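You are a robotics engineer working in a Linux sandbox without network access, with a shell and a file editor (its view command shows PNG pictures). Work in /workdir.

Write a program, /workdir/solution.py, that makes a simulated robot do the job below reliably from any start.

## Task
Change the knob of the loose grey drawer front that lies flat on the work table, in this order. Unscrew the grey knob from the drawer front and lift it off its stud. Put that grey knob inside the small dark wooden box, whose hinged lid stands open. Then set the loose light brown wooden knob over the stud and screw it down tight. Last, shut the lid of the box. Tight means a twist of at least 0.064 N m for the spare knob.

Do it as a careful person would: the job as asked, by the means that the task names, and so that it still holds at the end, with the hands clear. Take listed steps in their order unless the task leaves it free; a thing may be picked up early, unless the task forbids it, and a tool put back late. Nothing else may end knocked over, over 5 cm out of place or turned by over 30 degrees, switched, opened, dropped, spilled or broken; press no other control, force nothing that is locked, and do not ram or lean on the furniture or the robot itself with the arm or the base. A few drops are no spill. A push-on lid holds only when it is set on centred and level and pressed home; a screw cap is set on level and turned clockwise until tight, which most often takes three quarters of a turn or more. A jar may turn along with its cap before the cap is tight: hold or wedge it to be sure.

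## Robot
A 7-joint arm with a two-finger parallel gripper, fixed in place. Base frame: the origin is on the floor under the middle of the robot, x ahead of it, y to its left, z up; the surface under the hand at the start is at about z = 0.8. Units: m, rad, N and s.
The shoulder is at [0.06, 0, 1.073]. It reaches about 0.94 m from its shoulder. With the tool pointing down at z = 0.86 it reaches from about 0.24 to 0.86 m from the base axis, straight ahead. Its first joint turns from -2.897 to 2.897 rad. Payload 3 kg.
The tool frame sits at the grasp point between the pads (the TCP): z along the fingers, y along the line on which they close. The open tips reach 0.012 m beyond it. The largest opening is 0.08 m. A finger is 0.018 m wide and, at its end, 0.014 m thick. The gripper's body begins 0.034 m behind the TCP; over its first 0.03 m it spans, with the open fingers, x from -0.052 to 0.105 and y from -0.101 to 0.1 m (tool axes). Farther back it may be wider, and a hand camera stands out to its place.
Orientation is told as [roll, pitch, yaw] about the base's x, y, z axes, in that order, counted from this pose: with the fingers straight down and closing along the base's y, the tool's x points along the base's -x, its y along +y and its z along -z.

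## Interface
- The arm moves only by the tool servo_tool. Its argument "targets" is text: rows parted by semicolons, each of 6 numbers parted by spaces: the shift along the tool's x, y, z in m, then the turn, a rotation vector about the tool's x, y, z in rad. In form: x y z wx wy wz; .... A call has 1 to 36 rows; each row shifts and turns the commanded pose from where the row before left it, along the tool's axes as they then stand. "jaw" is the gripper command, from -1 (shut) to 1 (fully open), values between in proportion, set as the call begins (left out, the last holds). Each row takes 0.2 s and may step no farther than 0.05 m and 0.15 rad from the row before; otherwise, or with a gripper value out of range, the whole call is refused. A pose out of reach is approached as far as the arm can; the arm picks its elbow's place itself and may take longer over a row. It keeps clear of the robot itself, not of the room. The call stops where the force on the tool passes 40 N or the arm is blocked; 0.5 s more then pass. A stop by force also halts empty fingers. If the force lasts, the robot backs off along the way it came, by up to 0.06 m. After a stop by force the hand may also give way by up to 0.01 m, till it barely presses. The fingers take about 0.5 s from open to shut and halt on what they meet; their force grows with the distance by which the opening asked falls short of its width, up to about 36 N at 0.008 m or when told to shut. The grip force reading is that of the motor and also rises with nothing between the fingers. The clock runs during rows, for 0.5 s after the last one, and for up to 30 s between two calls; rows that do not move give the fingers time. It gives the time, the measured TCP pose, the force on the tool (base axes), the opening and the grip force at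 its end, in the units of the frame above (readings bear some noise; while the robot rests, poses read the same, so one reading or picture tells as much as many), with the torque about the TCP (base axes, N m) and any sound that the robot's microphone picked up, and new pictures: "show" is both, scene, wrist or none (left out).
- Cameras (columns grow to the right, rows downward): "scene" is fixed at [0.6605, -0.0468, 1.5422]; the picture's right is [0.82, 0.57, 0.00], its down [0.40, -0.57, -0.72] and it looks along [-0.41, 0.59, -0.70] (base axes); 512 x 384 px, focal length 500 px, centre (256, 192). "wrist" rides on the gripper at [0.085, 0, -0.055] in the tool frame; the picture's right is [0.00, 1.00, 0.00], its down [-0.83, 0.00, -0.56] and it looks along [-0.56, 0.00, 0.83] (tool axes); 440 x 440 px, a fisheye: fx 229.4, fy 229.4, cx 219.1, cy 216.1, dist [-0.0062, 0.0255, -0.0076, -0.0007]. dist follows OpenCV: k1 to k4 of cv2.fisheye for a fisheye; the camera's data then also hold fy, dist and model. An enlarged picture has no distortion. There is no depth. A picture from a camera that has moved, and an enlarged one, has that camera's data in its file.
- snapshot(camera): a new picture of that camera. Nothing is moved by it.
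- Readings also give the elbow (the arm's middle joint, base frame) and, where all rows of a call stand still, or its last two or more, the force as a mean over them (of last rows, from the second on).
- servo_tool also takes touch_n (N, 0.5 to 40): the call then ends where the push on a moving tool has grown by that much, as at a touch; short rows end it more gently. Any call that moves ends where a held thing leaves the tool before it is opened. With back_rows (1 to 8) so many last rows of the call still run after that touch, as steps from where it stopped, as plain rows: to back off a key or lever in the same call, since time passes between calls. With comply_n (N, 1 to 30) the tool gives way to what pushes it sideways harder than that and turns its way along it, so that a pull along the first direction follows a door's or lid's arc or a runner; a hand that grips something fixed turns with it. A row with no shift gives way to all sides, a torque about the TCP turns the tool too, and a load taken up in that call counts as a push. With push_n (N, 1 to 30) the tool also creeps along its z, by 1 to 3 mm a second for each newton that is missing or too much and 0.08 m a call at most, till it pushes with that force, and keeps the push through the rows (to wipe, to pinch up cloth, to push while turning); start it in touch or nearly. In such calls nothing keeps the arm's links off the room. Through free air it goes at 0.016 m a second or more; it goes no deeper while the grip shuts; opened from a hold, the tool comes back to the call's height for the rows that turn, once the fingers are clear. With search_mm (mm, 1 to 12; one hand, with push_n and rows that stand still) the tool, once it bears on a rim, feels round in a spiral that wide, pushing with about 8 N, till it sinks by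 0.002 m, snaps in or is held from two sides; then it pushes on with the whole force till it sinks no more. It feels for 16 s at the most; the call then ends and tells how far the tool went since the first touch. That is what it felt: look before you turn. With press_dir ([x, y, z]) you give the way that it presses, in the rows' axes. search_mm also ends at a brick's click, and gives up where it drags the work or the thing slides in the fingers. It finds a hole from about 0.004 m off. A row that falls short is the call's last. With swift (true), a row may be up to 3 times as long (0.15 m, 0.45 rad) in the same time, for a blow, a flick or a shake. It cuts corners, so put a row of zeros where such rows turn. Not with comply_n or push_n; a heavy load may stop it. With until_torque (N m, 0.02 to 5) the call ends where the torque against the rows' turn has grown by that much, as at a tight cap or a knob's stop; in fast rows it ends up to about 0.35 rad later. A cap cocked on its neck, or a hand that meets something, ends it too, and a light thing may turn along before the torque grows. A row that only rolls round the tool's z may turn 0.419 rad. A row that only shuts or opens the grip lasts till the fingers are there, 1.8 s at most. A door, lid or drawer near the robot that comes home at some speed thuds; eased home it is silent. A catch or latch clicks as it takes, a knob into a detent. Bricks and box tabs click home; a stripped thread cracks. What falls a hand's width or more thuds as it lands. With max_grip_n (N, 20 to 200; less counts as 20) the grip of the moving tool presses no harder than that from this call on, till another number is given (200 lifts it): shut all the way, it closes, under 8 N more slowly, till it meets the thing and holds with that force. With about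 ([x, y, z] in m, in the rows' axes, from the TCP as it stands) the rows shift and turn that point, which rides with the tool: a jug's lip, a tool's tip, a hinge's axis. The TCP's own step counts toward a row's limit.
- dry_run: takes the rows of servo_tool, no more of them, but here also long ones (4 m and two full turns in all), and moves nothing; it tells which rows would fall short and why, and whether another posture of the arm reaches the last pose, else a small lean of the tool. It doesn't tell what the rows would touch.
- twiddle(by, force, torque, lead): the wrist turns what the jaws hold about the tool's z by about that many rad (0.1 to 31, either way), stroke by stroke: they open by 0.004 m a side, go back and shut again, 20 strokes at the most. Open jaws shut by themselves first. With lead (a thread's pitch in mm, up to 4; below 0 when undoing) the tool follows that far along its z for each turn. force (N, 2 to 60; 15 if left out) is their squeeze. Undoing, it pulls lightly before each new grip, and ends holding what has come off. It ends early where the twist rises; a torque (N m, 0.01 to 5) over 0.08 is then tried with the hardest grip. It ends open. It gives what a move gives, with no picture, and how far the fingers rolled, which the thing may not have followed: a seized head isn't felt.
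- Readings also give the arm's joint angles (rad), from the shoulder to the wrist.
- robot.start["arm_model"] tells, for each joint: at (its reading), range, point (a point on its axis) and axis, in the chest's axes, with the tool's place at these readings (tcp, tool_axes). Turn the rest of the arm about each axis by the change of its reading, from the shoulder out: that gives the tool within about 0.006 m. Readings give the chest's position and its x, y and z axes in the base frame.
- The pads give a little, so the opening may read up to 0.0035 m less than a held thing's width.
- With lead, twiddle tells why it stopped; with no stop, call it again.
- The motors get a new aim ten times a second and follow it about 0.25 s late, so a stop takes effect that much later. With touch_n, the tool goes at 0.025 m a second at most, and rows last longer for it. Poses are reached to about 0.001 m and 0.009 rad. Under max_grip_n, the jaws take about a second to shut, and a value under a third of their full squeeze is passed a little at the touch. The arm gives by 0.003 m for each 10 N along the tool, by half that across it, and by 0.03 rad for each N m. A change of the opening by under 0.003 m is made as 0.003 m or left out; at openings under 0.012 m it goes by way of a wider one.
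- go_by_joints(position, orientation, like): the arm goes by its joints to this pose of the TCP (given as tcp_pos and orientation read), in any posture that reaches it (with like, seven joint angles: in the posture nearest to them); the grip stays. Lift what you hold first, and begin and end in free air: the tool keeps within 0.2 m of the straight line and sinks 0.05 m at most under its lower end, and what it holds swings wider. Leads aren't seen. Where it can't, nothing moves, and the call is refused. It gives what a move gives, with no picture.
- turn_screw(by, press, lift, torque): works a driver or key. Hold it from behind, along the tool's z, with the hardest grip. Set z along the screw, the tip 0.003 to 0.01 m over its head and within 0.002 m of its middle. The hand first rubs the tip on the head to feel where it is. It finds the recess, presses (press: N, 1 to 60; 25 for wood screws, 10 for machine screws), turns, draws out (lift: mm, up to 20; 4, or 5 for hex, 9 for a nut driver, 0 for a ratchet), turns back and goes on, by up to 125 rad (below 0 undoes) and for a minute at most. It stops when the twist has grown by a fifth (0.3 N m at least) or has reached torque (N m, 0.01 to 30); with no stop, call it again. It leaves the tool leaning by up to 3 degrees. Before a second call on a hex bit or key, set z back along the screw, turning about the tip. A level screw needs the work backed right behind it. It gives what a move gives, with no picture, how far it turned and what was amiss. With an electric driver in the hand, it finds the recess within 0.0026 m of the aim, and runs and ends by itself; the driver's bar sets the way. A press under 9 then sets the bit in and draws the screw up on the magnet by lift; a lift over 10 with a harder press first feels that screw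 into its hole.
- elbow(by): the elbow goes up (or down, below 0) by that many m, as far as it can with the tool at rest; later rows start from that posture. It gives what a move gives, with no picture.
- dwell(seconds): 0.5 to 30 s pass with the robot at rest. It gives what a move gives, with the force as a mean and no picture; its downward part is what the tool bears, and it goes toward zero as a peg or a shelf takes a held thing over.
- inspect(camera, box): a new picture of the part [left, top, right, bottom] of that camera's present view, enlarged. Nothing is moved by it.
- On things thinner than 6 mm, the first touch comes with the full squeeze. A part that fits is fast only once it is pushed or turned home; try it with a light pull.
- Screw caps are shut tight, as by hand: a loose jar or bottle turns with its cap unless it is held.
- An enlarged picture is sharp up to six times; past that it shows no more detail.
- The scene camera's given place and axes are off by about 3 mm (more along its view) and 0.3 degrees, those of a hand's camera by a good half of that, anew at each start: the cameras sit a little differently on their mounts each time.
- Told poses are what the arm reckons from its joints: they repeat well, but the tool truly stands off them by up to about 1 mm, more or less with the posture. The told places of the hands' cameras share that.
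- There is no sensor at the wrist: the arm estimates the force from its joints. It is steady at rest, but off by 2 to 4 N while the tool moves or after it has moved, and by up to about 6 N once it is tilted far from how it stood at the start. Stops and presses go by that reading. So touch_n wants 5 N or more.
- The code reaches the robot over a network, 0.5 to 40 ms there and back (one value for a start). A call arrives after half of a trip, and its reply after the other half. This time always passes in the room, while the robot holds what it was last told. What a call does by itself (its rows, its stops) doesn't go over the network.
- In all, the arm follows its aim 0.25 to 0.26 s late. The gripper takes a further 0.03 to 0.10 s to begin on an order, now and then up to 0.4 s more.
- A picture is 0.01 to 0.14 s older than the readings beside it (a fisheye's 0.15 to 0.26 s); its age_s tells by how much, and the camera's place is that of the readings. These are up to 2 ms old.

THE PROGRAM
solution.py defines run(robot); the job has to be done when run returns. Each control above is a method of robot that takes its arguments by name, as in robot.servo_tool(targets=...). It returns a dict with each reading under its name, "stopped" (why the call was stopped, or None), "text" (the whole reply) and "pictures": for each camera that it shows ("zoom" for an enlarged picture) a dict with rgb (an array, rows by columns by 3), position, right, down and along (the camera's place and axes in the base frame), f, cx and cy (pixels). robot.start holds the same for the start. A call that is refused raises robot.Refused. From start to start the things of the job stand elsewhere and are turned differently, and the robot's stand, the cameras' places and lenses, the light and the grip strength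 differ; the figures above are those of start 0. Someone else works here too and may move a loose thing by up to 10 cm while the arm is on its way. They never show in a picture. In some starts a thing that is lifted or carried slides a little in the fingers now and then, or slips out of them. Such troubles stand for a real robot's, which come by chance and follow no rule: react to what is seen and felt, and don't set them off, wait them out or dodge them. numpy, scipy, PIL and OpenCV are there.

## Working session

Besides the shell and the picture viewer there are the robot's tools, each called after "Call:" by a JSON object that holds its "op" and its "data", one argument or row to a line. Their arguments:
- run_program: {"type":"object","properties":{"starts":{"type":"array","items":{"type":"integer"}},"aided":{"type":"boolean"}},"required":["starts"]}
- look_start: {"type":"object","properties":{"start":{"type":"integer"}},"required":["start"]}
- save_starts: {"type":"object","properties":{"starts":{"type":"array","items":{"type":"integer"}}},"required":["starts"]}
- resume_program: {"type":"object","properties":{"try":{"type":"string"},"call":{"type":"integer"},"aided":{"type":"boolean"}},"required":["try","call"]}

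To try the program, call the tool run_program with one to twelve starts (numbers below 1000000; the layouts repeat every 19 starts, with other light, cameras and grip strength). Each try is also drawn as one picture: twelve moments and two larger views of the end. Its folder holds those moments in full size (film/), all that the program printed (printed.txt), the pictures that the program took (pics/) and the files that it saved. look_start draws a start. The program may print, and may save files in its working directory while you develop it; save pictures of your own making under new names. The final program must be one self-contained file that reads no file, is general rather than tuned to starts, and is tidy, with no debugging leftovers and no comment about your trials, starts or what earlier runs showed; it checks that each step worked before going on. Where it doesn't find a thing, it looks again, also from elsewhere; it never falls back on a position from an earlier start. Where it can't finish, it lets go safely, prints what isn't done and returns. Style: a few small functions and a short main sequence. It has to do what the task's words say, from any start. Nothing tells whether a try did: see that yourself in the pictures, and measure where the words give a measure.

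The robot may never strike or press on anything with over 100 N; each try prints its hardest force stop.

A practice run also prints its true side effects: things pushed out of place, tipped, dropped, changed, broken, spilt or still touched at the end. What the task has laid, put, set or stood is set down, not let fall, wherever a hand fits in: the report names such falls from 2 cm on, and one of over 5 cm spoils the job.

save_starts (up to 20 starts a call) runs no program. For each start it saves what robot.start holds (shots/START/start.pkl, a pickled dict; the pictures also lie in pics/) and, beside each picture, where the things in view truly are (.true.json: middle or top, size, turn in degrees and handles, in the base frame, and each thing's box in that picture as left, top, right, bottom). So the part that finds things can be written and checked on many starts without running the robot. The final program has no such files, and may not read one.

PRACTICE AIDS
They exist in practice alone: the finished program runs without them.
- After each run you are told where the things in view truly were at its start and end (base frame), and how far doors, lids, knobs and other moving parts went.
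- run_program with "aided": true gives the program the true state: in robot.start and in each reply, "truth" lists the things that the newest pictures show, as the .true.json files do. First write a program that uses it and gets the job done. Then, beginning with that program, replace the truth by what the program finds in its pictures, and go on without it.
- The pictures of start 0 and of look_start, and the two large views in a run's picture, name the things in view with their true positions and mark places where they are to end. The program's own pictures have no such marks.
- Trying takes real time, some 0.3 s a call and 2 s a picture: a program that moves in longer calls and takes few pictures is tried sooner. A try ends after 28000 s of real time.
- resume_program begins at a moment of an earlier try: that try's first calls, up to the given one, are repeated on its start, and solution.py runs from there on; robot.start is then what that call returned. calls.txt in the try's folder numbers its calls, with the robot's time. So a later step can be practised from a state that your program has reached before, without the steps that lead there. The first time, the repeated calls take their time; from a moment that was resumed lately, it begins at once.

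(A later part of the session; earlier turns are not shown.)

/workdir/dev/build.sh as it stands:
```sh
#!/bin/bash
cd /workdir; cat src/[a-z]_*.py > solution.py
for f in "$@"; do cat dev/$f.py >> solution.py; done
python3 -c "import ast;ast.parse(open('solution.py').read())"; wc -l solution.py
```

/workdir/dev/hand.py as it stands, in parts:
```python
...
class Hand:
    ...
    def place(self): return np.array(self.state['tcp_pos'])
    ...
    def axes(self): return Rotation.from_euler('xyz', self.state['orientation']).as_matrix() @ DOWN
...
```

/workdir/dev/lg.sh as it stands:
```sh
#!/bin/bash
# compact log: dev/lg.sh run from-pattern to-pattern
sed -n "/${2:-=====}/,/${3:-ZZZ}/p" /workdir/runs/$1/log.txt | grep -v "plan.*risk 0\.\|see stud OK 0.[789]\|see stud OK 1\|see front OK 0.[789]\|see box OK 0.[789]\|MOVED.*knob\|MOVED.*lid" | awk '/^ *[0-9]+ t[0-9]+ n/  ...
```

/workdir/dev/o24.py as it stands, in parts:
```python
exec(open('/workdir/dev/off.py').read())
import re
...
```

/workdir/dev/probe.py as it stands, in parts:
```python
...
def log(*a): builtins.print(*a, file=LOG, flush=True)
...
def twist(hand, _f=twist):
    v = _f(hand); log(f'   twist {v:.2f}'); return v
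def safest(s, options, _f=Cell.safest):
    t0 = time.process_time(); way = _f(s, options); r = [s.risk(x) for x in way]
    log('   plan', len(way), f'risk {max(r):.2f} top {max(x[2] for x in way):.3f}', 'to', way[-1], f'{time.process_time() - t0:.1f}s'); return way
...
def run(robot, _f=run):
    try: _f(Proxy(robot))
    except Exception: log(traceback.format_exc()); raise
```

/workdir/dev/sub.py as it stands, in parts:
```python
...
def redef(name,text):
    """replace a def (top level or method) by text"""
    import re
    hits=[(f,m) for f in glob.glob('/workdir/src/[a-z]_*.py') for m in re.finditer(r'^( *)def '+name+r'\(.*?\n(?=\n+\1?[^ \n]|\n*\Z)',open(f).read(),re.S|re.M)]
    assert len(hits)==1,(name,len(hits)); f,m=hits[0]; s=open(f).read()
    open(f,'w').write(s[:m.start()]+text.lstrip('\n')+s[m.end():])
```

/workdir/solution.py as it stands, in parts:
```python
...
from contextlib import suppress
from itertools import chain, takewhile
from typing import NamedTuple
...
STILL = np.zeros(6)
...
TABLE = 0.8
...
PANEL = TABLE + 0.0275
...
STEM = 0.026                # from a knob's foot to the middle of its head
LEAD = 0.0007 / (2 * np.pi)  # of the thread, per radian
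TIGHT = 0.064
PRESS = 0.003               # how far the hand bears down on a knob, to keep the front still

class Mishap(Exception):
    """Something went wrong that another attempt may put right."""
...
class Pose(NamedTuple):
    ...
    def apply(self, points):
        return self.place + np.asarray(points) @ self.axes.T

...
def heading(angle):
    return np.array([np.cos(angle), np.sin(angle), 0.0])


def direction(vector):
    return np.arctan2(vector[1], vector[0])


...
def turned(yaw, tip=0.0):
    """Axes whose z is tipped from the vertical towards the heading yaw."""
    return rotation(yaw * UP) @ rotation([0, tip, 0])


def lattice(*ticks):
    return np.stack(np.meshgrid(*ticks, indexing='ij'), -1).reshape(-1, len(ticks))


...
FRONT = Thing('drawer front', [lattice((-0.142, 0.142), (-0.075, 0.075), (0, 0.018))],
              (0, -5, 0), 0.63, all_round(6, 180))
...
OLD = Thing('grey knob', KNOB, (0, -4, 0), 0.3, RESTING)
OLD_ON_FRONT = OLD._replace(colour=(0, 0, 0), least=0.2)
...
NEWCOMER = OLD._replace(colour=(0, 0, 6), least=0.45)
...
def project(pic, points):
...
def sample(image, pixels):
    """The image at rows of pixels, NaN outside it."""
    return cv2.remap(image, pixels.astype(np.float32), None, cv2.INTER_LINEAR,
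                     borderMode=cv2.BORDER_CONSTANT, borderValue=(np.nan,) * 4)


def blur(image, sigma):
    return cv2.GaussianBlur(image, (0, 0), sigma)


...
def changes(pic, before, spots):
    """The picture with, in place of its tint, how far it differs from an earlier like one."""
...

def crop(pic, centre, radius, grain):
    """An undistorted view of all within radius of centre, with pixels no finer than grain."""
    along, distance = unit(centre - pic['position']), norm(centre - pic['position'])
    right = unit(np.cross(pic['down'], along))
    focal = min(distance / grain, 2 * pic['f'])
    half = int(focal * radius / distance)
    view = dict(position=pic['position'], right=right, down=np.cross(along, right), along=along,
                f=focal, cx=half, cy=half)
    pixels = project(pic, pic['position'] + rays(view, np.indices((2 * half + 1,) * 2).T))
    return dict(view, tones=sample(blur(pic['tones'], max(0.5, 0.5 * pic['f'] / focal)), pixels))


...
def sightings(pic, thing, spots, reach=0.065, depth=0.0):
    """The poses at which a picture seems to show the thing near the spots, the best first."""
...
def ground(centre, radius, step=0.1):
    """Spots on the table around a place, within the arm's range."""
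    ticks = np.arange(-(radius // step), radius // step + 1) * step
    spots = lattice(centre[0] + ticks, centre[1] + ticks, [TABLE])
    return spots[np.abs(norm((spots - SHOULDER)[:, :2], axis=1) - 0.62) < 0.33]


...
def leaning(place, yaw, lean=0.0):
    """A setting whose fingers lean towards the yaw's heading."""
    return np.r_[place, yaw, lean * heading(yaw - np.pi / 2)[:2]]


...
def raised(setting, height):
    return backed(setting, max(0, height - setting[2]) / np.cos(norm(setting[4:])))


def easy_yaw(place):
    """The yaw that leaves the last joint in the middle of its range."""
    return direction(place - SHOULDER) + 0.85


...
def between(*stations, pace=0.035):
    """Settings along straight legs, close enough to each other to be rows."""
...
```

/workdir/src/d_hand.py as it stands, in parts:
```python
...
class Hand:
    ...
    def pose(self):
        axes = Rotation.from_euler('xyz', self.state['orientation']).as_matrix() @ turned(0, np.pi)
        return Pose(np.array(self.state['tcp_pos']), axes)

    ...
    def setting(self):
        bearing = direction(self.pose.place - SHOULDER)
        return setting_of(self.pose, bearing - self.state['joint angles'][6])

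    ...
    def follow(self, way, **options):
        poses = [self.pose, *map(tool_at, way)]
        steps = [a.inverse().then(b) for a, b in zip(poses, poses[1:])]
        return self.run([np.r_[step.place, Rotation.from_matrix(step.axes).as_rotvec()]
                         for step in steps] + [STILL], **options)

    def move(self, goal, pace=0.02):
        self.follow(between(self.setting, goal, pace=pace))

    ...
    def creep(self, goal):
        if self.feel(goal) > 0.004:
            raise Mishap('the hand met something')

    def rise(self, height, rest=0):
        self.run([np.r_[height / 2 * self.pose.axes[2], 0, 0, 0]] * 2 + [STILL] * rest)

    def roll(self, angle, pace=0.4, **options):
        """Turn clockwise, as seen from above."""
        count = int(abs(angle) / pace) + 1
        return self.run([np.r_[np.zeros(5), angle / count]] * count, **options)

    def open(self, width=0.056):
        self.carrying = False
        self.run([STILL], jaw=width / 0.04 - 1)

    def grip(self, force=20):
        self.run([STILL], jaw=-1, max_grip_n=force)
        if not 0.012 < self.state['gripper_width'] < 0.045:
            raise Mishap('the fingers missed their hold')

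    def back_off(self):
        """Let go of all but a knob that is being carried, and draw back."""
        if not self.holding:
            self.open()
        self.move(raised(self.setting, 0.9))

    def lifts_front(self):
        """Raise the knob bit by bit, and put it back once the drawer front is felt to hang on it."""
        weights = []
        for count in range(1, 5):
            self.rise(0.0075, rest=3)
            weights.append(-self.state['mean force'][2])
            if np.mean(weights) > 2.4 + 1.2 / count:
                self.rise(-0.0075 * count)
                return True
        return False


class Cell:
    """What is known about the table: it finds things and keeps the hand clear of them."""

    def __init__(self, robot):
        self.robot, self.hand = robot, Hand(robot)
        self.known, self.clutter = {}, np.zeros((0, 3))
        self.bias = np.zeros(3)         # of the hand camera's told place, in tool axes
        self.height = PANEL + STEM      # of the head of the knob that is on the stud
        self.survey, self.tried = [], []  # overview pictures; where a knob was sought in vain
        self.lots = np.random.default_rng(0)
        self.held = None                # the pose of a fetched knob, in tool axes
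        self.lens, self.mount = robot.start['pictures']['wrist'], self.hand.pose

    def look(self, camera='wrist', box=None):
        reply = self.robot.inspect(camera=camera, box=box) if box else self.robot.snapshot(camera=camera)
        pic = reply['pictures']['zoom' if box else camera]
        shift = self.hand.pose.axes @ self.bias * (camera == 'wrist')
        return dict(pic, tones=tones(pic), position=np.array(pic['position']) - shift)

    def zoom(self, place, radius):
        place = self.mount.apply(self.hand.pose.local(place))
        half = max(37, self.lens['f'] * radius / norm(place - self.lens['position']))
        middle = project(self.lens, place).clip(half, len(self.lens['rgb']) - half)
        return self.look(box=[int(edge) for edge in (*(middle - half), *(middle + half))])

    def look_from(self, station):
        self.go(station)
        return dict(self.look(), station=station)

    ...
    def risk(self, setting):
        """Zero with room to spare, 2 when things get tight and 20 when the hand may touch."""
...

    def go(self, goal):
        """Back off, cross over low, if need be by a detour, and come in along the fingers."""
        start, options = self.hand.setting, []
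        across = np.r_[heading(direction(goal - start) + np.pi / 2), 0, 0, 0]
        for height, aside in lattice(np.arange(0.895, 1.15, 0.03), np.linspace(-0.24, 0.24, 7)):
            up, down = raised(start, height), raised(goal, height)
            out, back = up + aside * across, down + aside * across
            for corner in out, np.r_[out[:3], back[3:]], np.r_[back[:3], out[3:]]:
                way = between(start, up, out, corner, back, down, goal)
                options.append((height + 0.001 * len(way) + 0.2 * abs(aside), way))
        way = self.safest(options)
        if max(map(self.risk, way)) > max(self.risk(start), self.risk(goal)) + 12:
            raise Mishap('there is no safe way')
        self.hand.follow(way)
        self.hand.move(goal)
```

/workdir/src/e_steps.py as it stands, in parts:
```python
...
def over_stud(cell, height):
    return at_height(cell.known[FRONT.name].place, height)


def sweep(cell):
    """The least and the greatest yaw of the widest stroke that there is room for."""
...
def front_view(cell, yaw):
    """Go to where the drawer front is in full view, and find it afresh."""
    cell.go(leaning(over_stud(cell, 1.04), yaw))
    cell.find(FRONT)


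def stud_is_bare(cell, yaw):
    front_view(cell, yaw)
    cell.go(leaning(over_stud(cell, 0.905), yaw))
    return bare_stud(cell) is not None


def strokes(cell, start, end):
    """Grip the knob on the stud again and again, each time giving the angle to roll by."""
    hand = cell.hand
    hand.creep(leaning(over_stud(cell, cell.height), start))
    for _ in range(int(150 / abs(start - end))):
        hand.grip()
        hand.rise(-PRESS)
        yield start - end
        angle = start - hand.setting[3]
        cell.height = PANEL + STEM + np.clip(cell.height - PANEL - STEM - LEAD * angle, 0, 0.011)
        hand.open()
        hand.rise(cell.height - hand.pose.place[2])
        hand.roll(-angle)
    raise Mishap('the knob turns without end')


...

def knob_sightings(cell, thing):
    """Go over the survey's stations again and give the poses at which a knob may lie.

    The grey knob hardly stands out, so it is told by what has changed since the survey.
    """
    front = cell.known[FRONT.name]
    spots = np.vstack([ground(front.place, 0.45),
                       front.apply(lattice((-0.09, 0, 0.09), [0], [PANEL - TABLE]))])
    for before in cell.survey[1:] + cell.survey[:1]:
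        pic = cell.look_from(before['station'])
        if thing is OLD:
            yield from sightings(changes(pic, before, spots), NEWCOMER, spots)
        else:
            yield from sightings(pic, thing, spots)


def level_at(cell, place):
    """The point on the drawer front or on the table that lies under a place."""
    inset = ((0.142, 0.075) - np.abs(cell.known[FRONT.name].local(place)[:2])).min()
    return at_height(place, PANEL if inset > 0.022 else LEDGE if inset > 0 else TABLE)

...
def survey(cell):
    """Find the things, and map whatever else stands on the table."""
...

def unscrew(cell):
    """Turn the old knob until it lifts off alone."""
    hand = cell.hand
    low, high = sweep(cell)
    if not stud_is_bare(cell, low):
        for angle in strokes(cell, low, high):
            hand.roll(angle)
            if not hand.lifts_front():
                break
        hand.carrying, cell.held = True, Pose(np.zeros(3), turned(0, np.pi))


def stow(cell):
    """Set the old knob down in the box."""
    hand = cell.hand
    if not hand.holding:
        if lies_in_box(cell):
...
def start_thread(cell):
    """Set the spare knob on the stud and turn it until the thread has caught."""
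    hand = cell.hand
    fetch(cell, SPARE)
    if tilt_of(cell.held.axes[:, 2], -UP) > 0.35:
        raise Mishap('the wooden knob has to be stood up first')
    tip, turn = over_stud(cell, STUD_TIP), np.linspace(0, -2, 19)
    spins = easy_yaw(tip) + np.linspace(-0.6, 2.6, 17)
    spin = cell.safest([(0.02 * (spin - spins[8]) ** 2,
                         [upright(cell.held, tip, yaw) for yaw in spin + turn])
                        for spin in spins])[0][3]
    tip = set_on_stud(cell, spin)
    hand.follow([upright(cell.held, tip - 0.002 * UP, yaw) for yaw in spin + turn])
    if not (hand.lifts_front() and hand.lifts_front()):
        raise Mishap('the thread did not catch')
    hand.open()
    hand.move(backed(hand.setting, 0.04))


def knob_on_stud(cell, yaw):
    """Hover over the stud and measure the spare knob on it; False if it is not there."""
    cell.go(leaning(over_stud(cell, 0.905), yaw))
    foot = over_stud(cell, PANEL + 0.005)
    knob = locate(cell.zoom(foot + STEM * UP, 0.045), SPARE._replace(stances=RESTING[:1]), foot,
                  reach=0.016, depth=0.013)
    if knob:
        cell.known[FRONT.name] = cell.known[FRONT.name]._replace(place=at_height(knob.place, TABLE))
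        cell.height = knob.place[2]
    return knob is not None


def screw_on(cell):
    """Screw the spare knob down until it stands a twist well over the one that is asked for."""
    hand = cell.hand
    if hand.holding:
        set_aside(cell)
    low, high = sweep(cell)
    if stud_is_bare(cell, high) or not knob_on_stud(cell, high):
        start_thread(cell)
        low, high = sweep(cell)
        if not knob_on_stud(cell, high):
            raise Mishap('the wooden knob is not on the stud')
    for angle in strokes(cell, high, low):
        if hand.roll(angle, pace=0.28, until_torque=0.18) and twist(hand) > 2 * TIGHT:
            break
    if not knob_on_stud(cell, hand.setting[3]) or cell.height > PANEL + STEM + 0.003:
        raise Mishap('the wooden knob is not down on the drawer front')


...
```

```bash
cd /workdir; cat > /tmp/e.py <<'E'
import sys,re; sys.path.insert(0,'/workdir/dev'); from sub import *
s=open('/workdir/src/d_hand.py').read()
a=s.index("    def lifts_front(self):"); b=s.index("class Cell:")
open('/workdir/src/d_hand.py','w').write(s[:a].rstrip()+"\n\n\n"+s[b:])
sub('''        """Let go of all but a knob that is being carried, and draw back."""
''','''        """Let go of all but a knob that is being carried, and draw back."""
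        self.run([STILL] * 3)
''')
sub('''    def rise(self, height, rest=0):
        self.run([np.r_[height / 2 * self.pose.axes[2], 0, 0, 0]] * 2 + [STILL] * rest)
''','''    def rise(self, height):
        self.run([np.r_[height / 2 * self.pose.axes[2], 0, 0, 0]] * 2)
''')
sub('''def easy_yaw(place):''','''def lifts(setting, height):
    """Two ways up to a height: back along the fingers, or straight up while righting the hand."""
    return raised(setting, height), raised(leaning(setting[:3], setting[3]), height)


def easy_yaw(place):''')
redef('go','''    def go(self, goal):
        """Back off, cross over low, if need be by a detour, and come in to the goal."""
        start, options = self.hand.setting, []
        across = np.r_[heading(direction(goal - start) + np.pi / 2), 0, 0, 0]
        for height, aside in lattice(np.arange(0.895, 1.2, 0.03), np.linspace(-0.24, 0.24, 7)):
            for up, down in product(lifts(start, height), lifts(goal, height)):
                out, back = up + aside * across, down + aside * across
                for corner in out, np.r_[out[:3], back[3:]], np.r_[back[:3], out[3:]]:
                    way = between(start, up, out, corner, back, down, goal)
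                    options.append((height + 0.001 * len(way) + 0.2 * abs(aside), way))
        way = self.safest(options)
        if max(map(self.risk, way)) > max(self.risk(start), self.risk(goal)) + 12:
            raise Mishap('there is no safe way')
        self.hand.follow(way)
        self.hand.move(goal)
''')
sub("import chain, takewhile","import chain, product, takewhile")
sub('''def crop(pic,''','''def mismatch(before, after, pixels, moved):
    """How far the fine detail at pixels of one picture differs from that at others of the next."""
    first, second = (sample(blur(pic['tones'], 1) - blur(pic['tones'], 3), where[None])
                     for pic, where in ((before, pixels), (after, moved)))
    return np.nanmean(np.abs(first - second))


def crop(pic,''')
redef('strokes','''def stroke(cell, start, end, **options):
    """Take a fresh grip on the knob on the stud and turn it; True if its torque ended that."""
    hand = cell.hand
    hand.open()
    hand.roll(hand.setting[3] - start)
    hand.rise(cell.height - hand.pose.place[2])
    hand.grip()
    hand.rise(-PRESS)
    stopped = hand.roll(start - end, **options)
    cell.gap = np.clip(cell.gap - LEAD * (start - hand.setting[3]), 0, THREAD)
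    return stopped


def on_thread(cell):
    """Raise the knob a little, and put it back if the drawer front is seen to come along."""
    before = cell.look()
    cell.hand.rise(PRESS + 0.006)
    after = cell.look()
    face = cell.known[FRONT.name].apply(
        lattice(np.arange(-0.14, 0.14, 0.002), np.arange(-0.076, 0.077, 0.001), [PANEL - TABLE]))
    face = face[project(before, face)[:, 1] < before['cy'] - 15]    # not hidden by the knob
    pixels = project(before, face)
    stayed, came = (mismatch(before, after, pixels, project(pic, face)) for pic in (after, before))
    cell.hand.rise(-0.006 if came < stayed else 0.018)
    return came < stayed
''')
sub("hand.rise(cell.height - hand.pose.place[2])","hand.rise(PANEL + STEM + cell.gap - hand.pose.place[2])")
sub("        self.height = PANEL + STEM      # of the head of the knob that is on the stud\n","        self.gap = 0.0                  # between the drawer front and the knob on its stud\n")
sub("TIGHT = 0.064\n","THREAD = 0.011              # the length of it that a knob takes up\nTIGHT = 0.064\n")
redef('unscrew','''def unscrew(cell):
    """Turn the old knob until it lifts off alone."""
    hand = cell.hand
    low, high = sweep(cell)
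    if stud_is_bare(cell, low):
        return
    hand.creep(leaning(over_stud(cell, PANEL + STEM + cell.gap), low))
    hand.grip()
    hand.rise(-PRESS)
    for _ in range(int(150 / (high - low))):
        if cell.gap > 0.75 * THREAD and not on_thread(cell):
            hand.carrying, cell.held = True, Pose(np.zeros(3), turned(0, np.pi))
            return
        stroke(cell, low, high)
    raise Mishap('the grey knob turns without end')
''')
sub("if not (hand.lifts_front() and hand.lifts_front()):","if not on_thread(cell):")
sub("        cell.height = knob.place[2]\n","        cell.gap = knob.place[2] - PANEL - STEM\n")
sub('''    for angle in strokes(cell, high, low):
        if hand.roll(angle, pace=0.28, until_torque=0.18) and twist(hand) > 2 * TIGHT:
            break
    if not knob_on_stud(cell, hand.setting[3]) or cell.height > PANEL + STEM + 0.003:
''','''    hand.creep(leaning(over_stud(cell, PANEL + STEM + cell.gap), high))
    if not any(stroke(cell, high, low, pace=0.28, until_torque=0.18) and twist(hand) > 2 * TIGHT
               for _ in range(int(300 / (high - low)))):
        raise Mishap('the wooden knob turns without end')
    if not knob_on_stud(cell, hand.setting[3]) or cell.gap > 0.003:
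''')
redef('knob_sightings','''def knob_sightings(cell, thing):
    """Go over the survey's stations again and give the poses at which a knob may lie.

    The grey knob hardly stands out: on the drawer front it takes a nearer view, and elsewhere
    it is told by what has changed since the survey.
    """
    if thing is OLD:
        front_view(cell, sweep(cell)[0])
    front = cell.known[FRONT.name]
    panel = front.apply(lattice((-0.09, 0, 0.09), (-0.03, 0.03), [PANEL - TABLE]))
    if thing is OLD:
        yield from sightings(cell.zoom(front.place, 0.17), OLD_ON_FRONT, panel)
    spots = np.vstack([ground(front.place, 0.45), panel])
    for before in cell.survey[1:] + cell.survey[:1]:
        pic = cell.look_from(before['station'])
        if thing is OLD:
            yield from sightings(changes(pic, before, spots), NEWCOMER, spots)
        else:
            yield from sightings(pic, thing, spots)
''')
E
python3 /tmp/e.py; cat >> dev/probe.py <<'E'
def mismatch(*a, _f=mismatch):
    v = _f(*a); log(f'   mismatch {v * 1000:.1f}'); return v
E
dev/build.sh probe; python3 -m pyflakes solution.py 2>&1 | head; grep -n "cell.height\|lifts_front\|rest=" src/*.py
```

```text
1129 solution.py
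python3.13: No module named pyflakes
```

Call:
{"op": "resume_program", "data": {
  "try": "021_start18",
  "call": 226,
  "aided": true
}}

```text
start 18: the program crashed; ended at 408 s after 0 calls; force stops 0; side effects: none; picture: runs/023_start18/film.png
truly, at the start (base frame, m): spare drawer front middle [0.287, 0.689, 0.82], turned 135.0 degrees; wooden knob middle [0.287, 0.689, 0.845], turned 135.0 degrees; keepsake box middle [0.539, 0.502, 0.837], turned 117.0 degrees; keepsake box lid middle [0.48, 0.472, 0.925], turned to 100.0 degrees (shut 0.0, open 100.0)
truly, at the end (base frame, m): spare drawer front middle [0.286, 0.687, 0.82], turned 135.0 degrees; wooden knob middle [0.293, 0.632, 0.845], turned 109.0 degrees; keepsake box middle [0.539, 0.502, 0.837], turned 117.0 degrees; keepsake box lid middle [0.48, 0.472, 0.925], turned to 100.0 degrees (shut 0.0, open 100.0); wood chip middle [0.553, 0.338, 0.802], turned 62.0 degrees; wood chip middle [0.647, 0.47, 0.802], turned 150.0 degrees; spare knob middle [0.474, 0.728, 0.817], turned 45.0 degrees; sanding block middle [0.728, 0.459, 0.815], turned 140.0 degrees; paint brush middle [0.697, 0.668, 0.808], turned 133.0 degrees; pine offcut middle [0.697, 0.272, 0.809], turned 135.0 degrees; linen spray bottle middle [0.552, 0.834, 0.912], turned 45.0 degrees
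truly, parts that move: keepsake box lid turns from 0 (shut) to 100 (open) degrees: 100 at the start, 100 to 100 on the way, 100 at the end; linen spray bottle trigger turns from 0 (shut) to 20 (open) degrees: -0 at the start, -0 to -0 on the way, -0 at the end; surface cleaner bottle trigger turns from 0 (shut) to 20 (open) degrees: -0 at the start, -0 to -0 on the way, -0 at the end; desk fan vanes turns from 0 (shut) to 180 (open) degrees: 0 at the start, 0 to 0 on the way, 0 at the end; desk fan speed dial turns from 0 (shut) to 120 (open) degrees: 0 at the start, 0 to 0 on the way, 0 at the end
Traceback (most recent call last):
  File "solution.py", line 1126, in run
    try: _f(Proxy(robot))
         ~~^^^^^^^^^^^^^^
  File "solution.py", line 1060, in run
    cell = Cell(robot)
  File "solution.py", line 554, in __init__
    self.lens, self.mount = robot.start['pictures']['wrist'], self.hand.pose
                            ~~~~~~~~~~~~~~~~~~~~~~~^^^^^^^^^
KeyError: 'wrist'
```

Call:
{"op": "resume_program", "data": {
  "try": "021_start18",
  "call": 227,
  "aided": true
}}

```text
start 18: the program ran to its end; ended at 1174 s after 427 calls; force stops 0; side effects: none; picture: runs/024_start18/film.png
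truly, at the start (base frame, m): spare drawer front middle [0.287, 0.689, 0.82], turned 135.0 degrees; wooden knob middle [0.287, 0.689, 0.845], turned 135.0 degrees; keepsake box middle [0.539, 0.502, 0.837], turned 117.0 degrees; keepsake box lid middle [0.48, 0.472, 0.925], turned to 100.0 degrees (shut 0.0, open 100.0)
truly, at the end (base frame, m): spare drawer front middle [0.285, 0.688, 0.82], turned 135.0 degrees; wooden knob middle [0.558, 0.511, 0.825], turned -128.0 degrees; keepsake box middle [0.541, 0.504, 0.837], turned 118.0 degrees; keepsake box lid middle [0.541, 0.504, 0.882], turned to -0.0 degrees (shut 0.0, open 100.0); wood chip middle [0.553, 0.338, 0.802], turned 62.0 degrees; wood chip middle [0.647, 0.47, 0.802], turned 150.0 degrees; sanding block middle [0.728, 0.459, 0.815], turned 140.0 degrees; spare knob middle [0.285, 0.688, 0.845], turned 23.0 degrees; pine offcut middle [0.697, 0.272, 0.809], turned 135.0 degrees; paint brush middle [0.697, 0.668, 0.808], turned 133.0 degrees; linen spray bottle middle [0.552, 0.834, 0.912], turned 45.0 degrees
truly, parts that move: keepsake box lid turns from 0 (shut) to 100 (open) degrees: 100 at the start, -0 to 100 on the way, -0 at the end; linen spray bottle trigger turns from 0 (shut) to 20 (open) degrees: -0 at the start, -0 to -0 on the way, -0 at the end; sander switch slides from 0 (shut) to 14 (open) mm: 0 at the start, 0 to 0 on the way, 0 at the end; surface cleaner bottle trigger turns from 0 (shut) to 20 (open) degrees: -0 at the start, -0 to -0 on the way, -0 at the end; desk fan vanes turns from 0 (shut) to 180 (open) degrees: 0 at the start, 0 to 0 on the way, 0 at the end; desk fan speed dial turns from 0 (shut) to 120 (open) degrees: 0 at the start, 0 to 0 on the way, 0 at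 the end
screw_on: the wooden knob has to be stood up first
shut_lid: stopped in row 23: the held thing left the tool; the commanded pose is now the measured one
```

```bash
cd /workdir; dev/lg.sh 024_start18 '===== stow' 'ZZZ' 100 | head -40; grep "held thing" -B3 runs/024_start18/log.txt | cut -c1-170; grep -h -A1 "w 0.0[23].*q7" runs/021_start{1,5,8}/log.txt | grep " n25 " | cut -c1-150
```

```text
===== stow bias [0. 0. 0.]
p13 inbox NONE 0.20/0.00 err 241.7 -80.5 -16.3 tilt 155/180
p15 old OK 0.27/0.20 err -2.3 -1.3 -0.0 tilt 180/180
p16 old OK 0.28/0.00 err -0.1 -7.2 0.0 tilt 180/180
p18 box OK 0.58/0.00 err -1.0 -1.4 0.0
p20 inbox OK 0.70/0.00 err -1.2 -1.0 0.5 tilt 180/180
===== calibrate bias [0. 0. 0.]
p23 stud OK 0.62/0.00 err 0.4 -0.5 0.0
===== screw_on bias [-0.37 0.06 2.49]
p29 spare OK 0.81/0.48 err 0.9 1.7 3.7 tilt 155/0
p30 spare OK 0.87/0.00 err 0.2 -0.6 0.5 tilt 0/0
p31 spare OK 0.87/0.00 err -0.3 -0.7 0.5 tilt 0/0
## screw_on: the wooden knob has to be stood up first
p34 spare OK 0.85/0.76 err -0.7 0.4 0.0 tilt 0/0
p35 spare OK 0.95/0.00 err -0.2 -1.7 0.0 tilt 0/0
p37 held OK 0.78/0.00 err -0.2 -0.6 -0.0 tilt 1/0
p38 held OK 0.79/0.00 err -0.4 -0.9 -0.0 tilt 0/0
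 mismatch 13.5
 mismatch 8.4
p41 spare OK 1.01/0.00 err -1.6 -1.5 -1.5 tilt 0/0
 twist 0.01
 twist 0.01
 twist 0.02
 twist 0.02
 twist 0.00
 twist 0.01
 twist 0.00
 twist 0.01
 twist 0.01
 twist 0.02
 twist -0.04
 twist 0.01
 twist 0.00
 twist 0.00
 twist 0.02
 twist 0.02
 twist 0.01
 twist 0.01
 twist 0.02
 twist 0.27
418 t1156 n3  [0.4694, 0.4668, 1.0299] [-0.003, -0.002, -2.656] F [-0.7, -1.4, -2.6]  T -0.01 w 0.0558 q7 -2.588  
419 t1159 n12 {'touch_n': 7} [0.4683, 0.4666, 0.9897] [0.002, 0.0, -2.651] F [0.5, -1.0, -0.6]  T 0.03 w 0.0558 q7 -2.559  
420 t1162 n1 {'jaw': -1, 'max_grip_n': 20} [0.4684, 0.4664, 0.9898] [0.002, 0.0, -2.651] F [0.49, -0.9, -0.44] M T -0.02 w 0.0299 q7 -2.559  
421 t1167 n25  [0.5845, 0.5282, 0.9198] [-0.002, 0.0, -2.658] F [0.0, -2.5, -1.3]  T -0.01 w 0.0 q7 -2.595 ['heard: thud'] stopped in row 23: the held thing left the tool
## shut_lid: stopped in row 23: the held thing left the tool; the commanded pose is now the measured one
226 t415 n25 {'touch_n': 7} [0.5499, 0.5022, 0.8426] [0.002, -0.002, -2.539] F [-1.8, 0.7, -0.4]  T 0.12 w 0.0346 q7 -2.585  
549 t967 n25  [0.586, 0.529, 0.9057] [0.004, -0.005, -2.532] F [0.3, 0.9, -1.0]  T 0.26 w 0.0299 q7 -2.684  
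224 t397 n25 {'touch_n': 7} [0.5067, 0.5091, 0.843] [0.002, -0.005, -1.689] F [1.0, -0.2, 0.1]  T 0.05 w 0.035 q7 -3.306  
483 t876 n25  [0.5131, 0.5518, 0.9063] [0.0, -0.005, -1.698] F [1.0, -0.5, -1.3]  T -0.09 w 0.0299 q7 -3.339  
225 t400 n25 {'touch_n': 7} [0.3867, 0.3891, 0.8433] [0.005, 0.0, -1.061] F [-1.5, -0.5, 0.5]  T 0.06 w 0.0347 q7 1.587  
496 t893 n25  [0.3694, 0.4307, 0.9071] [-0.002, 0.0, -1.122] F [-0.2, 0.2, 1.4]  T 0.06 w 0.03 q7 1.84  
```

Call:
{"op": "run_program", "data": {
  "starts": [3,7,16,101,102,103,104,105],
  "aided": true
}}

```text
start 3: the program ran to its end; ended at 2205 s after 765 calls; force stops 0; side effects: none; picture: runs/025_start3/film.png
truly, at the start (base frame, m): spare drawer front middle [0.251, 0.654, 0.82], turned 135.0 degrees; wooden knob middle [0.251, 0.654, 0.845], turned 135.0 degrees; keepsake box middle [0.437, 0.417, 0.837], turned -41.0 degrees; keepsake box lid middle [0.48, 0.467, 0.925], turned to 100.0 degrees (shut 0.0, open 100.0)
truly, at the end (base frame, m): spare drawer front middle [0.248, 0.657, 0.82], turned 136.0 degrees; wooden knob middle [0.493, 0.733, 0.815], turned -12.0 degrees; keepsake box middle [0.437, 0.417, 0.837], turned -41.0 degrees; keepsake box lid middle [0.48, 0.467, 0.925], turned to 100.0 degrees (shut 0.0, open 100.0)
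truly, parts that move: keepsake box lid turns from 0 (shut) to 100 (open) degrees: 100 at the start, 100 to 100 on the way, 100 at the end; linen spray bottle trigger turns from 0 (shut) to 20 (open) degrees: -0 at the start, -0 to -0 on the way, -0 at the end; desk fan vanes turns from 0 (shut) to 180 (open) degrees: 0 at the start, 0 to 0 on the way, 0 at the end; surface cleaner bottle trigger turns from 0 (shut) to 20 (open) degrees: -0 at the start, -0 to -0 on the way, -0 at the end; sander switch slides from 0 (shut) to 14 (open) mm: 0 at the start, 0 to 0 on the way, 0 at the end; desk fan speed dial turns from 0 (shut) to 120 (open) degrees: 0 at the start, 0 to 0 on the way, 0 at the end
stow: stopped in row 28: the held thing left the tool; the commanded pose is now the measured one
stow: the hand met something
stow: the grey knob is not to be seen
stow: the grey knob is not to be seen
stow: the grey knob is not to be seen
stow: the grey knob is not to be seen
stow: the hand met something
stow: the grey knob is not to be seen
stow: the grey knob is not to be seen
stow: the hand met something
stow: the grey knob is not to be seen
stow: the grey knob is not to be seen
Not done: stow, calibrate, screw_on, shut_lid

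start 7: the program ran to its end; ended at 889 s after 511 calls; force stops 0; side effects: none; picture: runs/025_start7/film.png
truly, at the start (base frame, m): spare drawer front middle [0.59, 0.285, 0.82], turned 90.0 degrees; wooden knob middle [0.59, 0.285, 0.845], turned 90.0 degrees; keepsake box middle [0.558, -0.059, 0.837], turned -100.0 degrees; keepsake box lid middle [0.623, -0.07, 0.925], turned to 100.0 degrees (shut 0.0, open 100.0); pine offcut middle [0.585, -0.3, 0.809], turned 90.0 degrees; sanding block middle [0.74, -0.19, 0.815], turned 95.0 degrees
truly, at the end (base frame, m): spare drawer front middle [0.591, 0.291, 0.82], turned 82.0 degrees; wooden knob middle [0.565, -0.057, 0.823], turned 38.0 degrees; keepsake box middle [0.558, -0.056, 0.837], turned -101.0 degrees; keepsake box lid middle [0.557, -0.056, 0.882], turned to -0.0 degrees (shut 0.0, open 100.0); wood chip middle [0.69, -0.125, 0.802], turned 105.0 degrees; wood chip middle [0.53, -0.152, 0.802], turned 17.0 degrees; sanding block middle [0.74, -0.19, 0.815], turned 95.0 degrees; pine offcut middle [0.585, -0.3, 0.809], turned 90.0 degrees; sander switch middle [0.734, -0.348, 0.879], slid to 0.0 (shut 0.0, open 0.014); paint brush middle [0.865, -0.02, 0.808], turned 88.0 degrees; linen spray bottle trigger middle [0.849, 0.2, 0.98], turned to -0.0 degrees (shut 0.0, open 20.0); palm sander middle [0.793, -0.355, 0.865], turned -90.0 degrees; lid middle [0.99, -0.1, 0.899], turned -90.0 degrees; wood chip middle [0.675, -0.385, 0.802], turned 43.0 degrees; linen spray bottle middle [0.88, 0.2, 0.912], turned 0.0 degrees; spare knob middle [0.591, 0.291, 0.845], turned 76.0 degrees
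truly, parts that move: keepsake box lid turns from 0 (shut) to 100 (open) degrees: 100 at the start, -0 to 100 on the way, -0 at the end; desk fan vanes turns from 0 (shut) to 180 (open) degrees: 0 at the start, 0 to 0 on the way, 0 at the end; linen spray bottle trigger turns from 0 (shut) to 20 (open) degrees: -0 at the start, -0 to -0 on the way, -0 at the end; surface cleaner bottle trigger turns from 0 (shut) to 20 (open) degrees: -0 at the start, -0 to -0 on the way, -0 at the end; sander switch slides from 0 (shut) to 14 (open) mm: 0 at the start, 0 to 0 on the way, 0 at the end; desk fan speed dial turns from 0 (shut) to 120 (open) degrees: 0 at the start, 0 to 0 on the way, 0 at the end

start 16: the program ran to its end; ended at 912 s after 523 calls; force stops 0; side effects: none; picture: runs/025_start16/film.png
truly, at the start (base frame, m): spare drawer front middle [0.287, 0.619, 0.82], turned 135.0 degrees; wooden knob middle [0.287, 0.619, 0.845], turned 135.0 degrees; keepsake box middle [0.503, 0.363, 0.837], turned -120.0 degrees; keepsake box lid middle [0.56, 0.329, 0.925], turned to 100.0 degrees (shut 0.0, open 100.0)
truly, at the end (base frame, m): spare drawer front middle [0.289, 0.627, 0.82], turned 135.0 degrees; wooden knob middle [0.492, 0.367, 0.825], turned -4.0 degrees; keepsake box middle [0.501, 0.363, 0.837], turned -120.0 degrees; keepsake box lid middle [0.501, 0.363, 0.882], turned to -0.0 degrees (shut 0.0, open 100.0); wood chip middle [0.553, 0.268, 0.802], turned 62.0 degrees; wood chip middle [0.647, 0.4, 0.802], turned 150.0 degrees; sanding block middle [0.728, 0.389, 0.815], turned 140.0 degrees; pine offcut middle [0.697, 0.201, 0.809], turned 135.0 degrees; sander switch middle [0.836, 0.272, 0.879], slid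 to 0.0 (shut 0.0, open 0.014); palm sander middle [0.882, 0.309, 0.865], turned -45.0 degrees; paint brush middle [0.697, 0.597, 0.808], turned 133.0 degrees; linen spray bottle trigger middle [0.53, 0.742, 0.98], turned to -0.0 degrees (shut 0.0, open 20.0); lid middle [0.842, 0.629, 0.899], turned -45.0 degrees; stirring stick middle [0.909, 0.47, 0.802], turned 138.0 degrees
truly, parts that move: keepsake box lid turns from 0 (shut) to 100 (open) degrees: 100 at the start, -0 to 100 on the way, -0 at the end; linen spray bottle trigger turns from 0 (shut) to 20 (open) degrees: -0 at the start, -0 to -0 on the way, -0 at the end; desk fan vanes turns from 0 (shut) to 180 (open) degrees: 0 at the start, 0 to 0 on the way, 0 at the end; surface cleaner bottle trigger turns from 0 (shut) to 20 (open) degrees: -0 at the start, -0 to -0 on the way, -0 at the end; sander switch slides from 0 (shut) to 14 (open) mm: 0 at the start, 0 to 0 on the way, 0 at the end; desk fan speed dial turns from 0 (shut) to 120 (open) degrees: 0 at the start, 0 to 0 on the way, 0 at the end

start 101: the program ran to its end; ended at 1169 s after 492 calls; force stops 0; side effects: knob tipped; picture: runs/025_start101/film.png
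truly, at the start (base frame, m): spare drawer front middle [0.251, 0.654, 0.82], turned 135.0 degrees; wooden knob middle [0.251, 0.654, 0.845], turned 135.0 degrees; keepsake box middle [0.528, 0.564, 0.837], turned 101.0 degrees; keepsake box lid middle [0.463, 0.552, 0.925], turned to 100.0 degrees (shut 0.0, open 100.0); pine offcut middle [0.661, 0.237, 0.809], turned 135.0 degrees
truly, at the end (base frame, m): spare drawer front middle [0.25, 0.652, 0.82], turned 135.0 degrees; wooden knob middle [0.54, 0.57, 0.825], turned -144.0 degrees; keepsake box middle [0.528, 0.564, 0.837], turned 101.0 degrees; keepsake box lid middle [0.463, 0.552, 0.925], turned to 100.0 degrees (shut 0.0, open 100.0); spare knob middle [0.264, 0.621, 0.847], turned 85.0 degrees; cleaning sponge middle [0.29, 0.841, 0.816]; linen spray bottle trigger middle [0.495, 0.777, 0.98], turned to -0.0 degrees (shut 0.0, open 20.0); linen spray bottle middle [0.516, 0.799, 0.912], turned 45.0 degrees; desk fan speed dial middle [0.385, 0.944, 0.847], turned to 0.0 degrees (shut 0.0, open 120.0); paint brush middle [0.661, 0.633, 0.808], turned 133.0 degrees; desk fan middle [0.435, 0.993, 0.999], turned -45.0 degrees; desk fan vanes middle [0.405, 0.964, 1.065], turned to 0.0 degrees (shut 0.0, open 180.0); wood chip middle [0.611, 0.435, 0.802], turned 150.0 degrees; surface cleaner bottle trigger middle [0.589, 0.844, 1.025], turned to -0.0 degrees (shut 0.0, open 20.0); surface cleaner bottle middle [0.615, 0.87, 0.935], turned 45.0 degrees; pressing mat middle [0.039, 0.972, 0.806], turned 45.0 degrees
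truly, parts that move: keepsake box lid turns from 0 (shut) to 100 (open) degrees: 100 at the start, 100 to 100 on the way, 100 at the end; linen spray bottle trigger turns from 0 (shut) to 20 (open) degrees: -0 at the start, -0 to -0 on the way, -0 at the end; desk fan vanes turns from 0 (shut) to 180 (open) degrees: 0 at the start, 0 to 0 on the way, 0 at the end; surface cleaner bottle trigger turns from 0 (shut) to 20 (open) degrees: -0 at the start, -0 to -0 on the way, -0 at the end; sander switch slides from 0 (shut) to 14 (open) mm: 0 at the start, 0 to 0 on the way, 0 at the end; desk fan speed dial turns from 0 (shut) to 120 (open) degrees: 0 at the start, 0 to 0 on the way, 0 at the end
calibrate: the stud is not to be seen
screw_on: the wooden knob has to be stood up first
screw_on: stopped in row 14: the held thing left the tool; the commanded pose is now the measured one
screw_on: the hand met something
screw_on: the hand met something
screw_on: the wooden knob is not to be seen
screw_on: the hand met something
screw_on: the hand met something
screw_on: the wooden knob is not to be seen
screw_on: the hand met something
screw_on: the hand met something
screw_on: the wooden knob is not to be seen
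screw_on: the hand met something
Not done: screw_on, shut_lid

start 102: the program ran to its end; ended at 785 s after 434 calls; force stops 0; side effects: none; picture: runs/025_start102/film.png
truly, at the start (base frame, m): spare drawer front middle [0.59, 0.285, 0.82], turned 90.0 degrees; wooden knob middle [0.59, 0.285, 0.845], turned 90.0 degrees; keepsake box middle [0.558, -0.059, 0.837], turned -100.0 degrees; keepsake box lid middle [0.623, -0.07, 0.925], turned to 100.0 degrees (shut 0.0, open 100.0)
truly, at the end (base frame, m): spare drawer front middle [0.588, 0.28, 0.82], turned 89.0 degrees; wooden knob middle [0.541, -0.058, 0.825], turned 14.0 degrees; keepsake box middle [0.555, -0.059, 0.837], turned -100.0 degrees; keepsake box lid middle [0.555, -0.059, 0.882], turned to -0.0 degrees (shut 0.0, open 100.0); wood chip middle [0.69, -0.125, 0.802], turned 105.0 degrees; wood chip middle [0.53, -0.152, 0.802], turned 17.0 degrees; sanding block middle [0.74, -0.19, 0.815], turned 95.0 degrees; pine offcut middle [0.585, -0.3, 0.809], turned 90.0 degrees; sander switch middle [0.734, -0.348, 0.879], slid to 0.0 (shut 0.0, open 0.014); paint brush middle [0.865, -0.02, 0.808], turned 88.0 degrees; linen spray bottle trigger middle [0.849, 0.2, 0.98], turned to -0.0 degrees (shut 0.0, open 20.0); palm sander middle [0.793, -0.355, 0.865], turned -90.0 degrees; lid middle [0.99, -0.1, 0.899], turned -90.0 degrees; wood chip middle [0.675, -0.385, 0.802], turned 43.0 degrees; spare knob middle [0.588, 0.28, 0.845], turned 100.0 degrees; linen spray bottle middle [0.88, 0.2, 0.912], turned 0.0 degrees
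truly, parts that move: keepsake box lid turns from 0 (shut) to 100 (open) degrees: 100 at the start, -0 to 100 on the way, -0 at the end; desk fan vanes turns from 0 (shut) to 180 (open) degrees: 0 at the start, 0 to 0 on the way, 0 at the end; linen spray bottle trigger turns from 0 (shut) to 20 (open) degrees: -0 at the start, -0 to -0 on the way, -0 at the end; surface cleaner bottle trigger turns from 0 (shut) to 20 (open) degrees: -0 at the start, -0 to -0 on the way, -0 at the end; sander switch slides from 0 (shut) to 14 (open) mm: 0 at the start, 0 to 0 on the way, 0 at the end; desk fan speed dial turns from 0 (shut) to 120 (open) degrees: 0 at the start, 0 to 0 on the way, 0 at the end

start 103: the program ran to its end; ended at 724 s after 429 calls; force stops 0; side effects: none; picture: runs/025_start103/film.png
truly, at the start (base frame, m): spare drawer front middle [0.251, 0.654, 0.82], turned 135.0 degrees; wooden knob middle [0.251, 0.654, 0.845], turned 135.0 degrees; keepsake box middle [0.395, 0.379, 0.837], turned -155.0 degrees; keepsake box lid middle [0.423, 0.319, 0.925], turned to 100.0 degrees (shut 0.0, open 100.0)
truly, at the end (base frame, m): spare drawer front middle [0.25, 0.656, 0.82], turned 135.0 degrees; keepsake box middle [0.395, 0.379, 0.837], turned -155.0 degrees; keepsake box lid middle [0.423, 0.319, 0.925], turned to 100.0 degrees (shut 0.0, open 100.0); cleaning sponge middle [0.29, 0.841, 0.816]; linen spray bottle trigger middle [0.495, 0.777, 0.98], turned to -0.0 degrees (shut 0.0, open 20.0); linen spray bottle middle [0.516, 0.799, 0.912], turned 45.0 degrees; desk fan speed dial middle [0.385, 0.944, 0.847], turned to 0.0 degrees (shut 0.0, open 120.0); desk fan middle [0.435, 0.993, 0.999], turned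 -45.0 degrees; desk fan vanes middle [0.406, 0.964, 1.065], turned to 0.0 degrees (shut 0.0, open 180.0); surface cleaner bottle trigger middle [0.589, 0.844, 1.025], turned to -0.0 degrees (shut 0.0, open 20.0); surface cleaner bottle middle [0.615, 0.87, 0.935], turned 45.0 degrees; paint brush middle [0.661, 0.633, 0.808], turned 133.0 degrees; pressing mat middle [0.039, 0.972, 0.806], turned 45.0 degrees; linen dresser mat middle [0.039, 0.975, 0.813], its own corners [[0.044, 0.739, 0.815], [0.257, 0.945, 0.813], [0.037, 1.188, 0.815], [-0.176, 0.982, 0.813]], 100% lying open; wood chip middle [0.611, 0.435, 0.802], turned 150.0 degrees; rinsing jar middle [0.711, 0.76, 0.867], turned 45.0 degrees
truly, parts that move: keepsake box lid turns from 0 (shut) to 100 (open) degrees: 100 at the start, 100 to 100 on the way, 100 at the end; linen spray bottle trigger turns from 0 (shut) to 20 (open) degrees: -0 at the start, -0 to -0 on the way, -0 at the end; desk fan vanes turns from 0 (shut) to 180 (open) degrees: 0 at the start, 0 to 0 on the way, 0 at the end; surface cleaner bottle trigger turns from 0 (shut) to 20 (open) degrees: -0 at the start, -0 to -0 on the way, -0 at the end; sander switch slides from 0 (shut) to 14 (open) mm: 0 at the start, 0 to 0 on the way, 0 at the end; desk fan speed dial turns from 0 (shut) to 120 (open) degrees: 0 at the start, 0 to 0 on the way, 0 at the end
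calibrate: the stud is not to be seen
calibrate: the stud is not to be seen
calibrate: the stud is not to be seen
calibrate: the stud is not to be seen
calibrate: the stud is not to be seen
calibrate: the stud is not to be seen
calibrate: the stud is not to be seen
calibrate: the stud is not to be seen
calibrate: the stud is not to be seen
calibrate: the stud is not to be seen
calibrate: the stud is not to be seen
calibrate: the stud is not to be seen
Not done: calibrate, screw_on, shut_lid

start 104: the program ran to its end; ended at 860 s after 496 calls; force stops 0; side effects: none; picture: runs/025_start104/film.png
truly, at the start (base frame, m): spare drawer front middle [0.322, 0.654, 0.82], turned 135.0 degrees; wooden knob middle [0.322, 0.654, 0.845], turned 135.0 degrees; keepsake box middle [0.468, 0.434, 0.837], turned -75.0 degrees; keepsake box lid middle [0.532, 0.451, 0.925], turned to 100.0 degrees (shut 0.0, open 100.0); wood chip middle [0.589, 0.303, 0.802], turned 62.0 degrees
truly, at the end (base frame, m): spare drawer front middle [0.321, 0.651, 0.82], turned 133.0 degrees; wooden knob middle [0.454, 0.426, 0.825], turned 49.0 degrees; keepsake box middle [0.466, 0.434, 0.837], turned -76.0 degrees; keepsake box lid middle [0.465, 0.433, 0.882], turned to -0.0 degrees (shut 0.0, open 100.0); wood chip middle [0.589, 0.303, 0.802], turned 62.0 degrees; sanding block middle [0.764, 0.424, 0.815], turned 140.0 degrees; linen spray bottle trigger middle [0.565, 0.777, 0.98], turned to -0.0 degrees (shut 0.0, open 20.0); spare knob middle [0.321, 0.651, 0.845], turned 121.0 degrees; paint brush middle [0.732, 0.633, 0.808], turned 133.0 degrees; pine offcut middle [0.732, 0.237, 0.809], turned 135.0 degrees; linen spray bottle middle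 [0.587, 0.799, 0.912], turned 45.0 degrees; surface cleaner bottle trigger middle [0.66, 0.844, 1.025], turned to -0.0 degrees (shut 0.0, open 20.0); lid middle [0.877, 0.664, 0.899], turned -45.0 degrees; palm sander middle [0.918, 0.345, 0.865], turned -45.0 degrees; rinsing jar middle [0.782, 0.76, 0.867], turned 45.0 degrees
truly, parts that move: keepsake box lid turns from 0 (shut) to 100 (open) degrees: 100 at the start, -0 to 100 on the way, -0 at the end; linen spray bottle trigger turns from 0 (shut) to 20 (open) degrees: -0 at the start, -0 to -0 on the way, -0 at the end; surface cleaner bottle trigger turns from 0 (shut) to 20 (open) degrees: -0 at the start, -0 to -0 on the way, -0 at the end; desk fan vanes turns from 0 (shut) to 180 (open) degrees: 0 at the start, 0 to 0 on the way, 0 at the end; desk fan speed dial turns from 0 (shut) to 120 (open) degrees: 0 at the start, 0 to 0 on the way, 0 at the end; sander switch slides from 0 (shut) to 14 (open) mm: 0 at the start, 0 to 0 on the way, 0 at the end

start 105: the program ran to its end; ended at 830 s after 487 calls; force stops 0; side effects: none; picture: runs/025_start105/film.png
truly, at the start (base frame, m): spare drawer front middle [0.287, 0.619, 0.82], turned 135.0 degrees; wooden knob middle [0.287, 0.619, 0.845], turned 135.0 degrees; keepsake box middle [0.389, 0.375, 0.837], turned 122.0 degrees; keepsake box lid middle [0.333, 0.339, 0.925], turned to 100.0 degrees (shut 0.0, open 100.0)
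truly, at the end (base frame, m): spare drawer front middle [0.28, 0.623, 0.82], turned 134.0 degrees; wooden knob middle [0.398, 0.386, 0.825], turned -111.0 degrees; keepsake box middle [0.388, 0.378, 0.837], turned 123.0 degrees; keepsake box lid middle [0.389, 0.378, 0.882], turned to -0.0 degrees (shut 0.0, open 100.0); wood chip middle [0.553, 0.268, 0.802], turned 62.0 degrees; spare knob middle [0.28, 0.623, 0.845], turned 121.0 degrees
truly, parts that move: keepsake box lid turns from 0 (shut) to 100 (open) degrees: 100 at the start, -0 to 100 on the way, -0 at the end; linen spray bottle trigger turns from 0 (shut) to 20 (open) degrees: -0 at the start, -0 to -0 on the way, -0 at the end; surface cleaner bottle trigger turns from 0 (shut) to 20 (open) degrees: -0 at the start, -0 to -0 on the way, -0 at the end; desk fan vanes turns from 0 (shut) to 180 (open) degrees: 0 at the start, 0 to 0 on the way, 0 at the end; desk fan speed dial turns from 0 (shut) to 120 (open) degrees: 0 at the start, 0 to 0 on the way, 0 at the end
```

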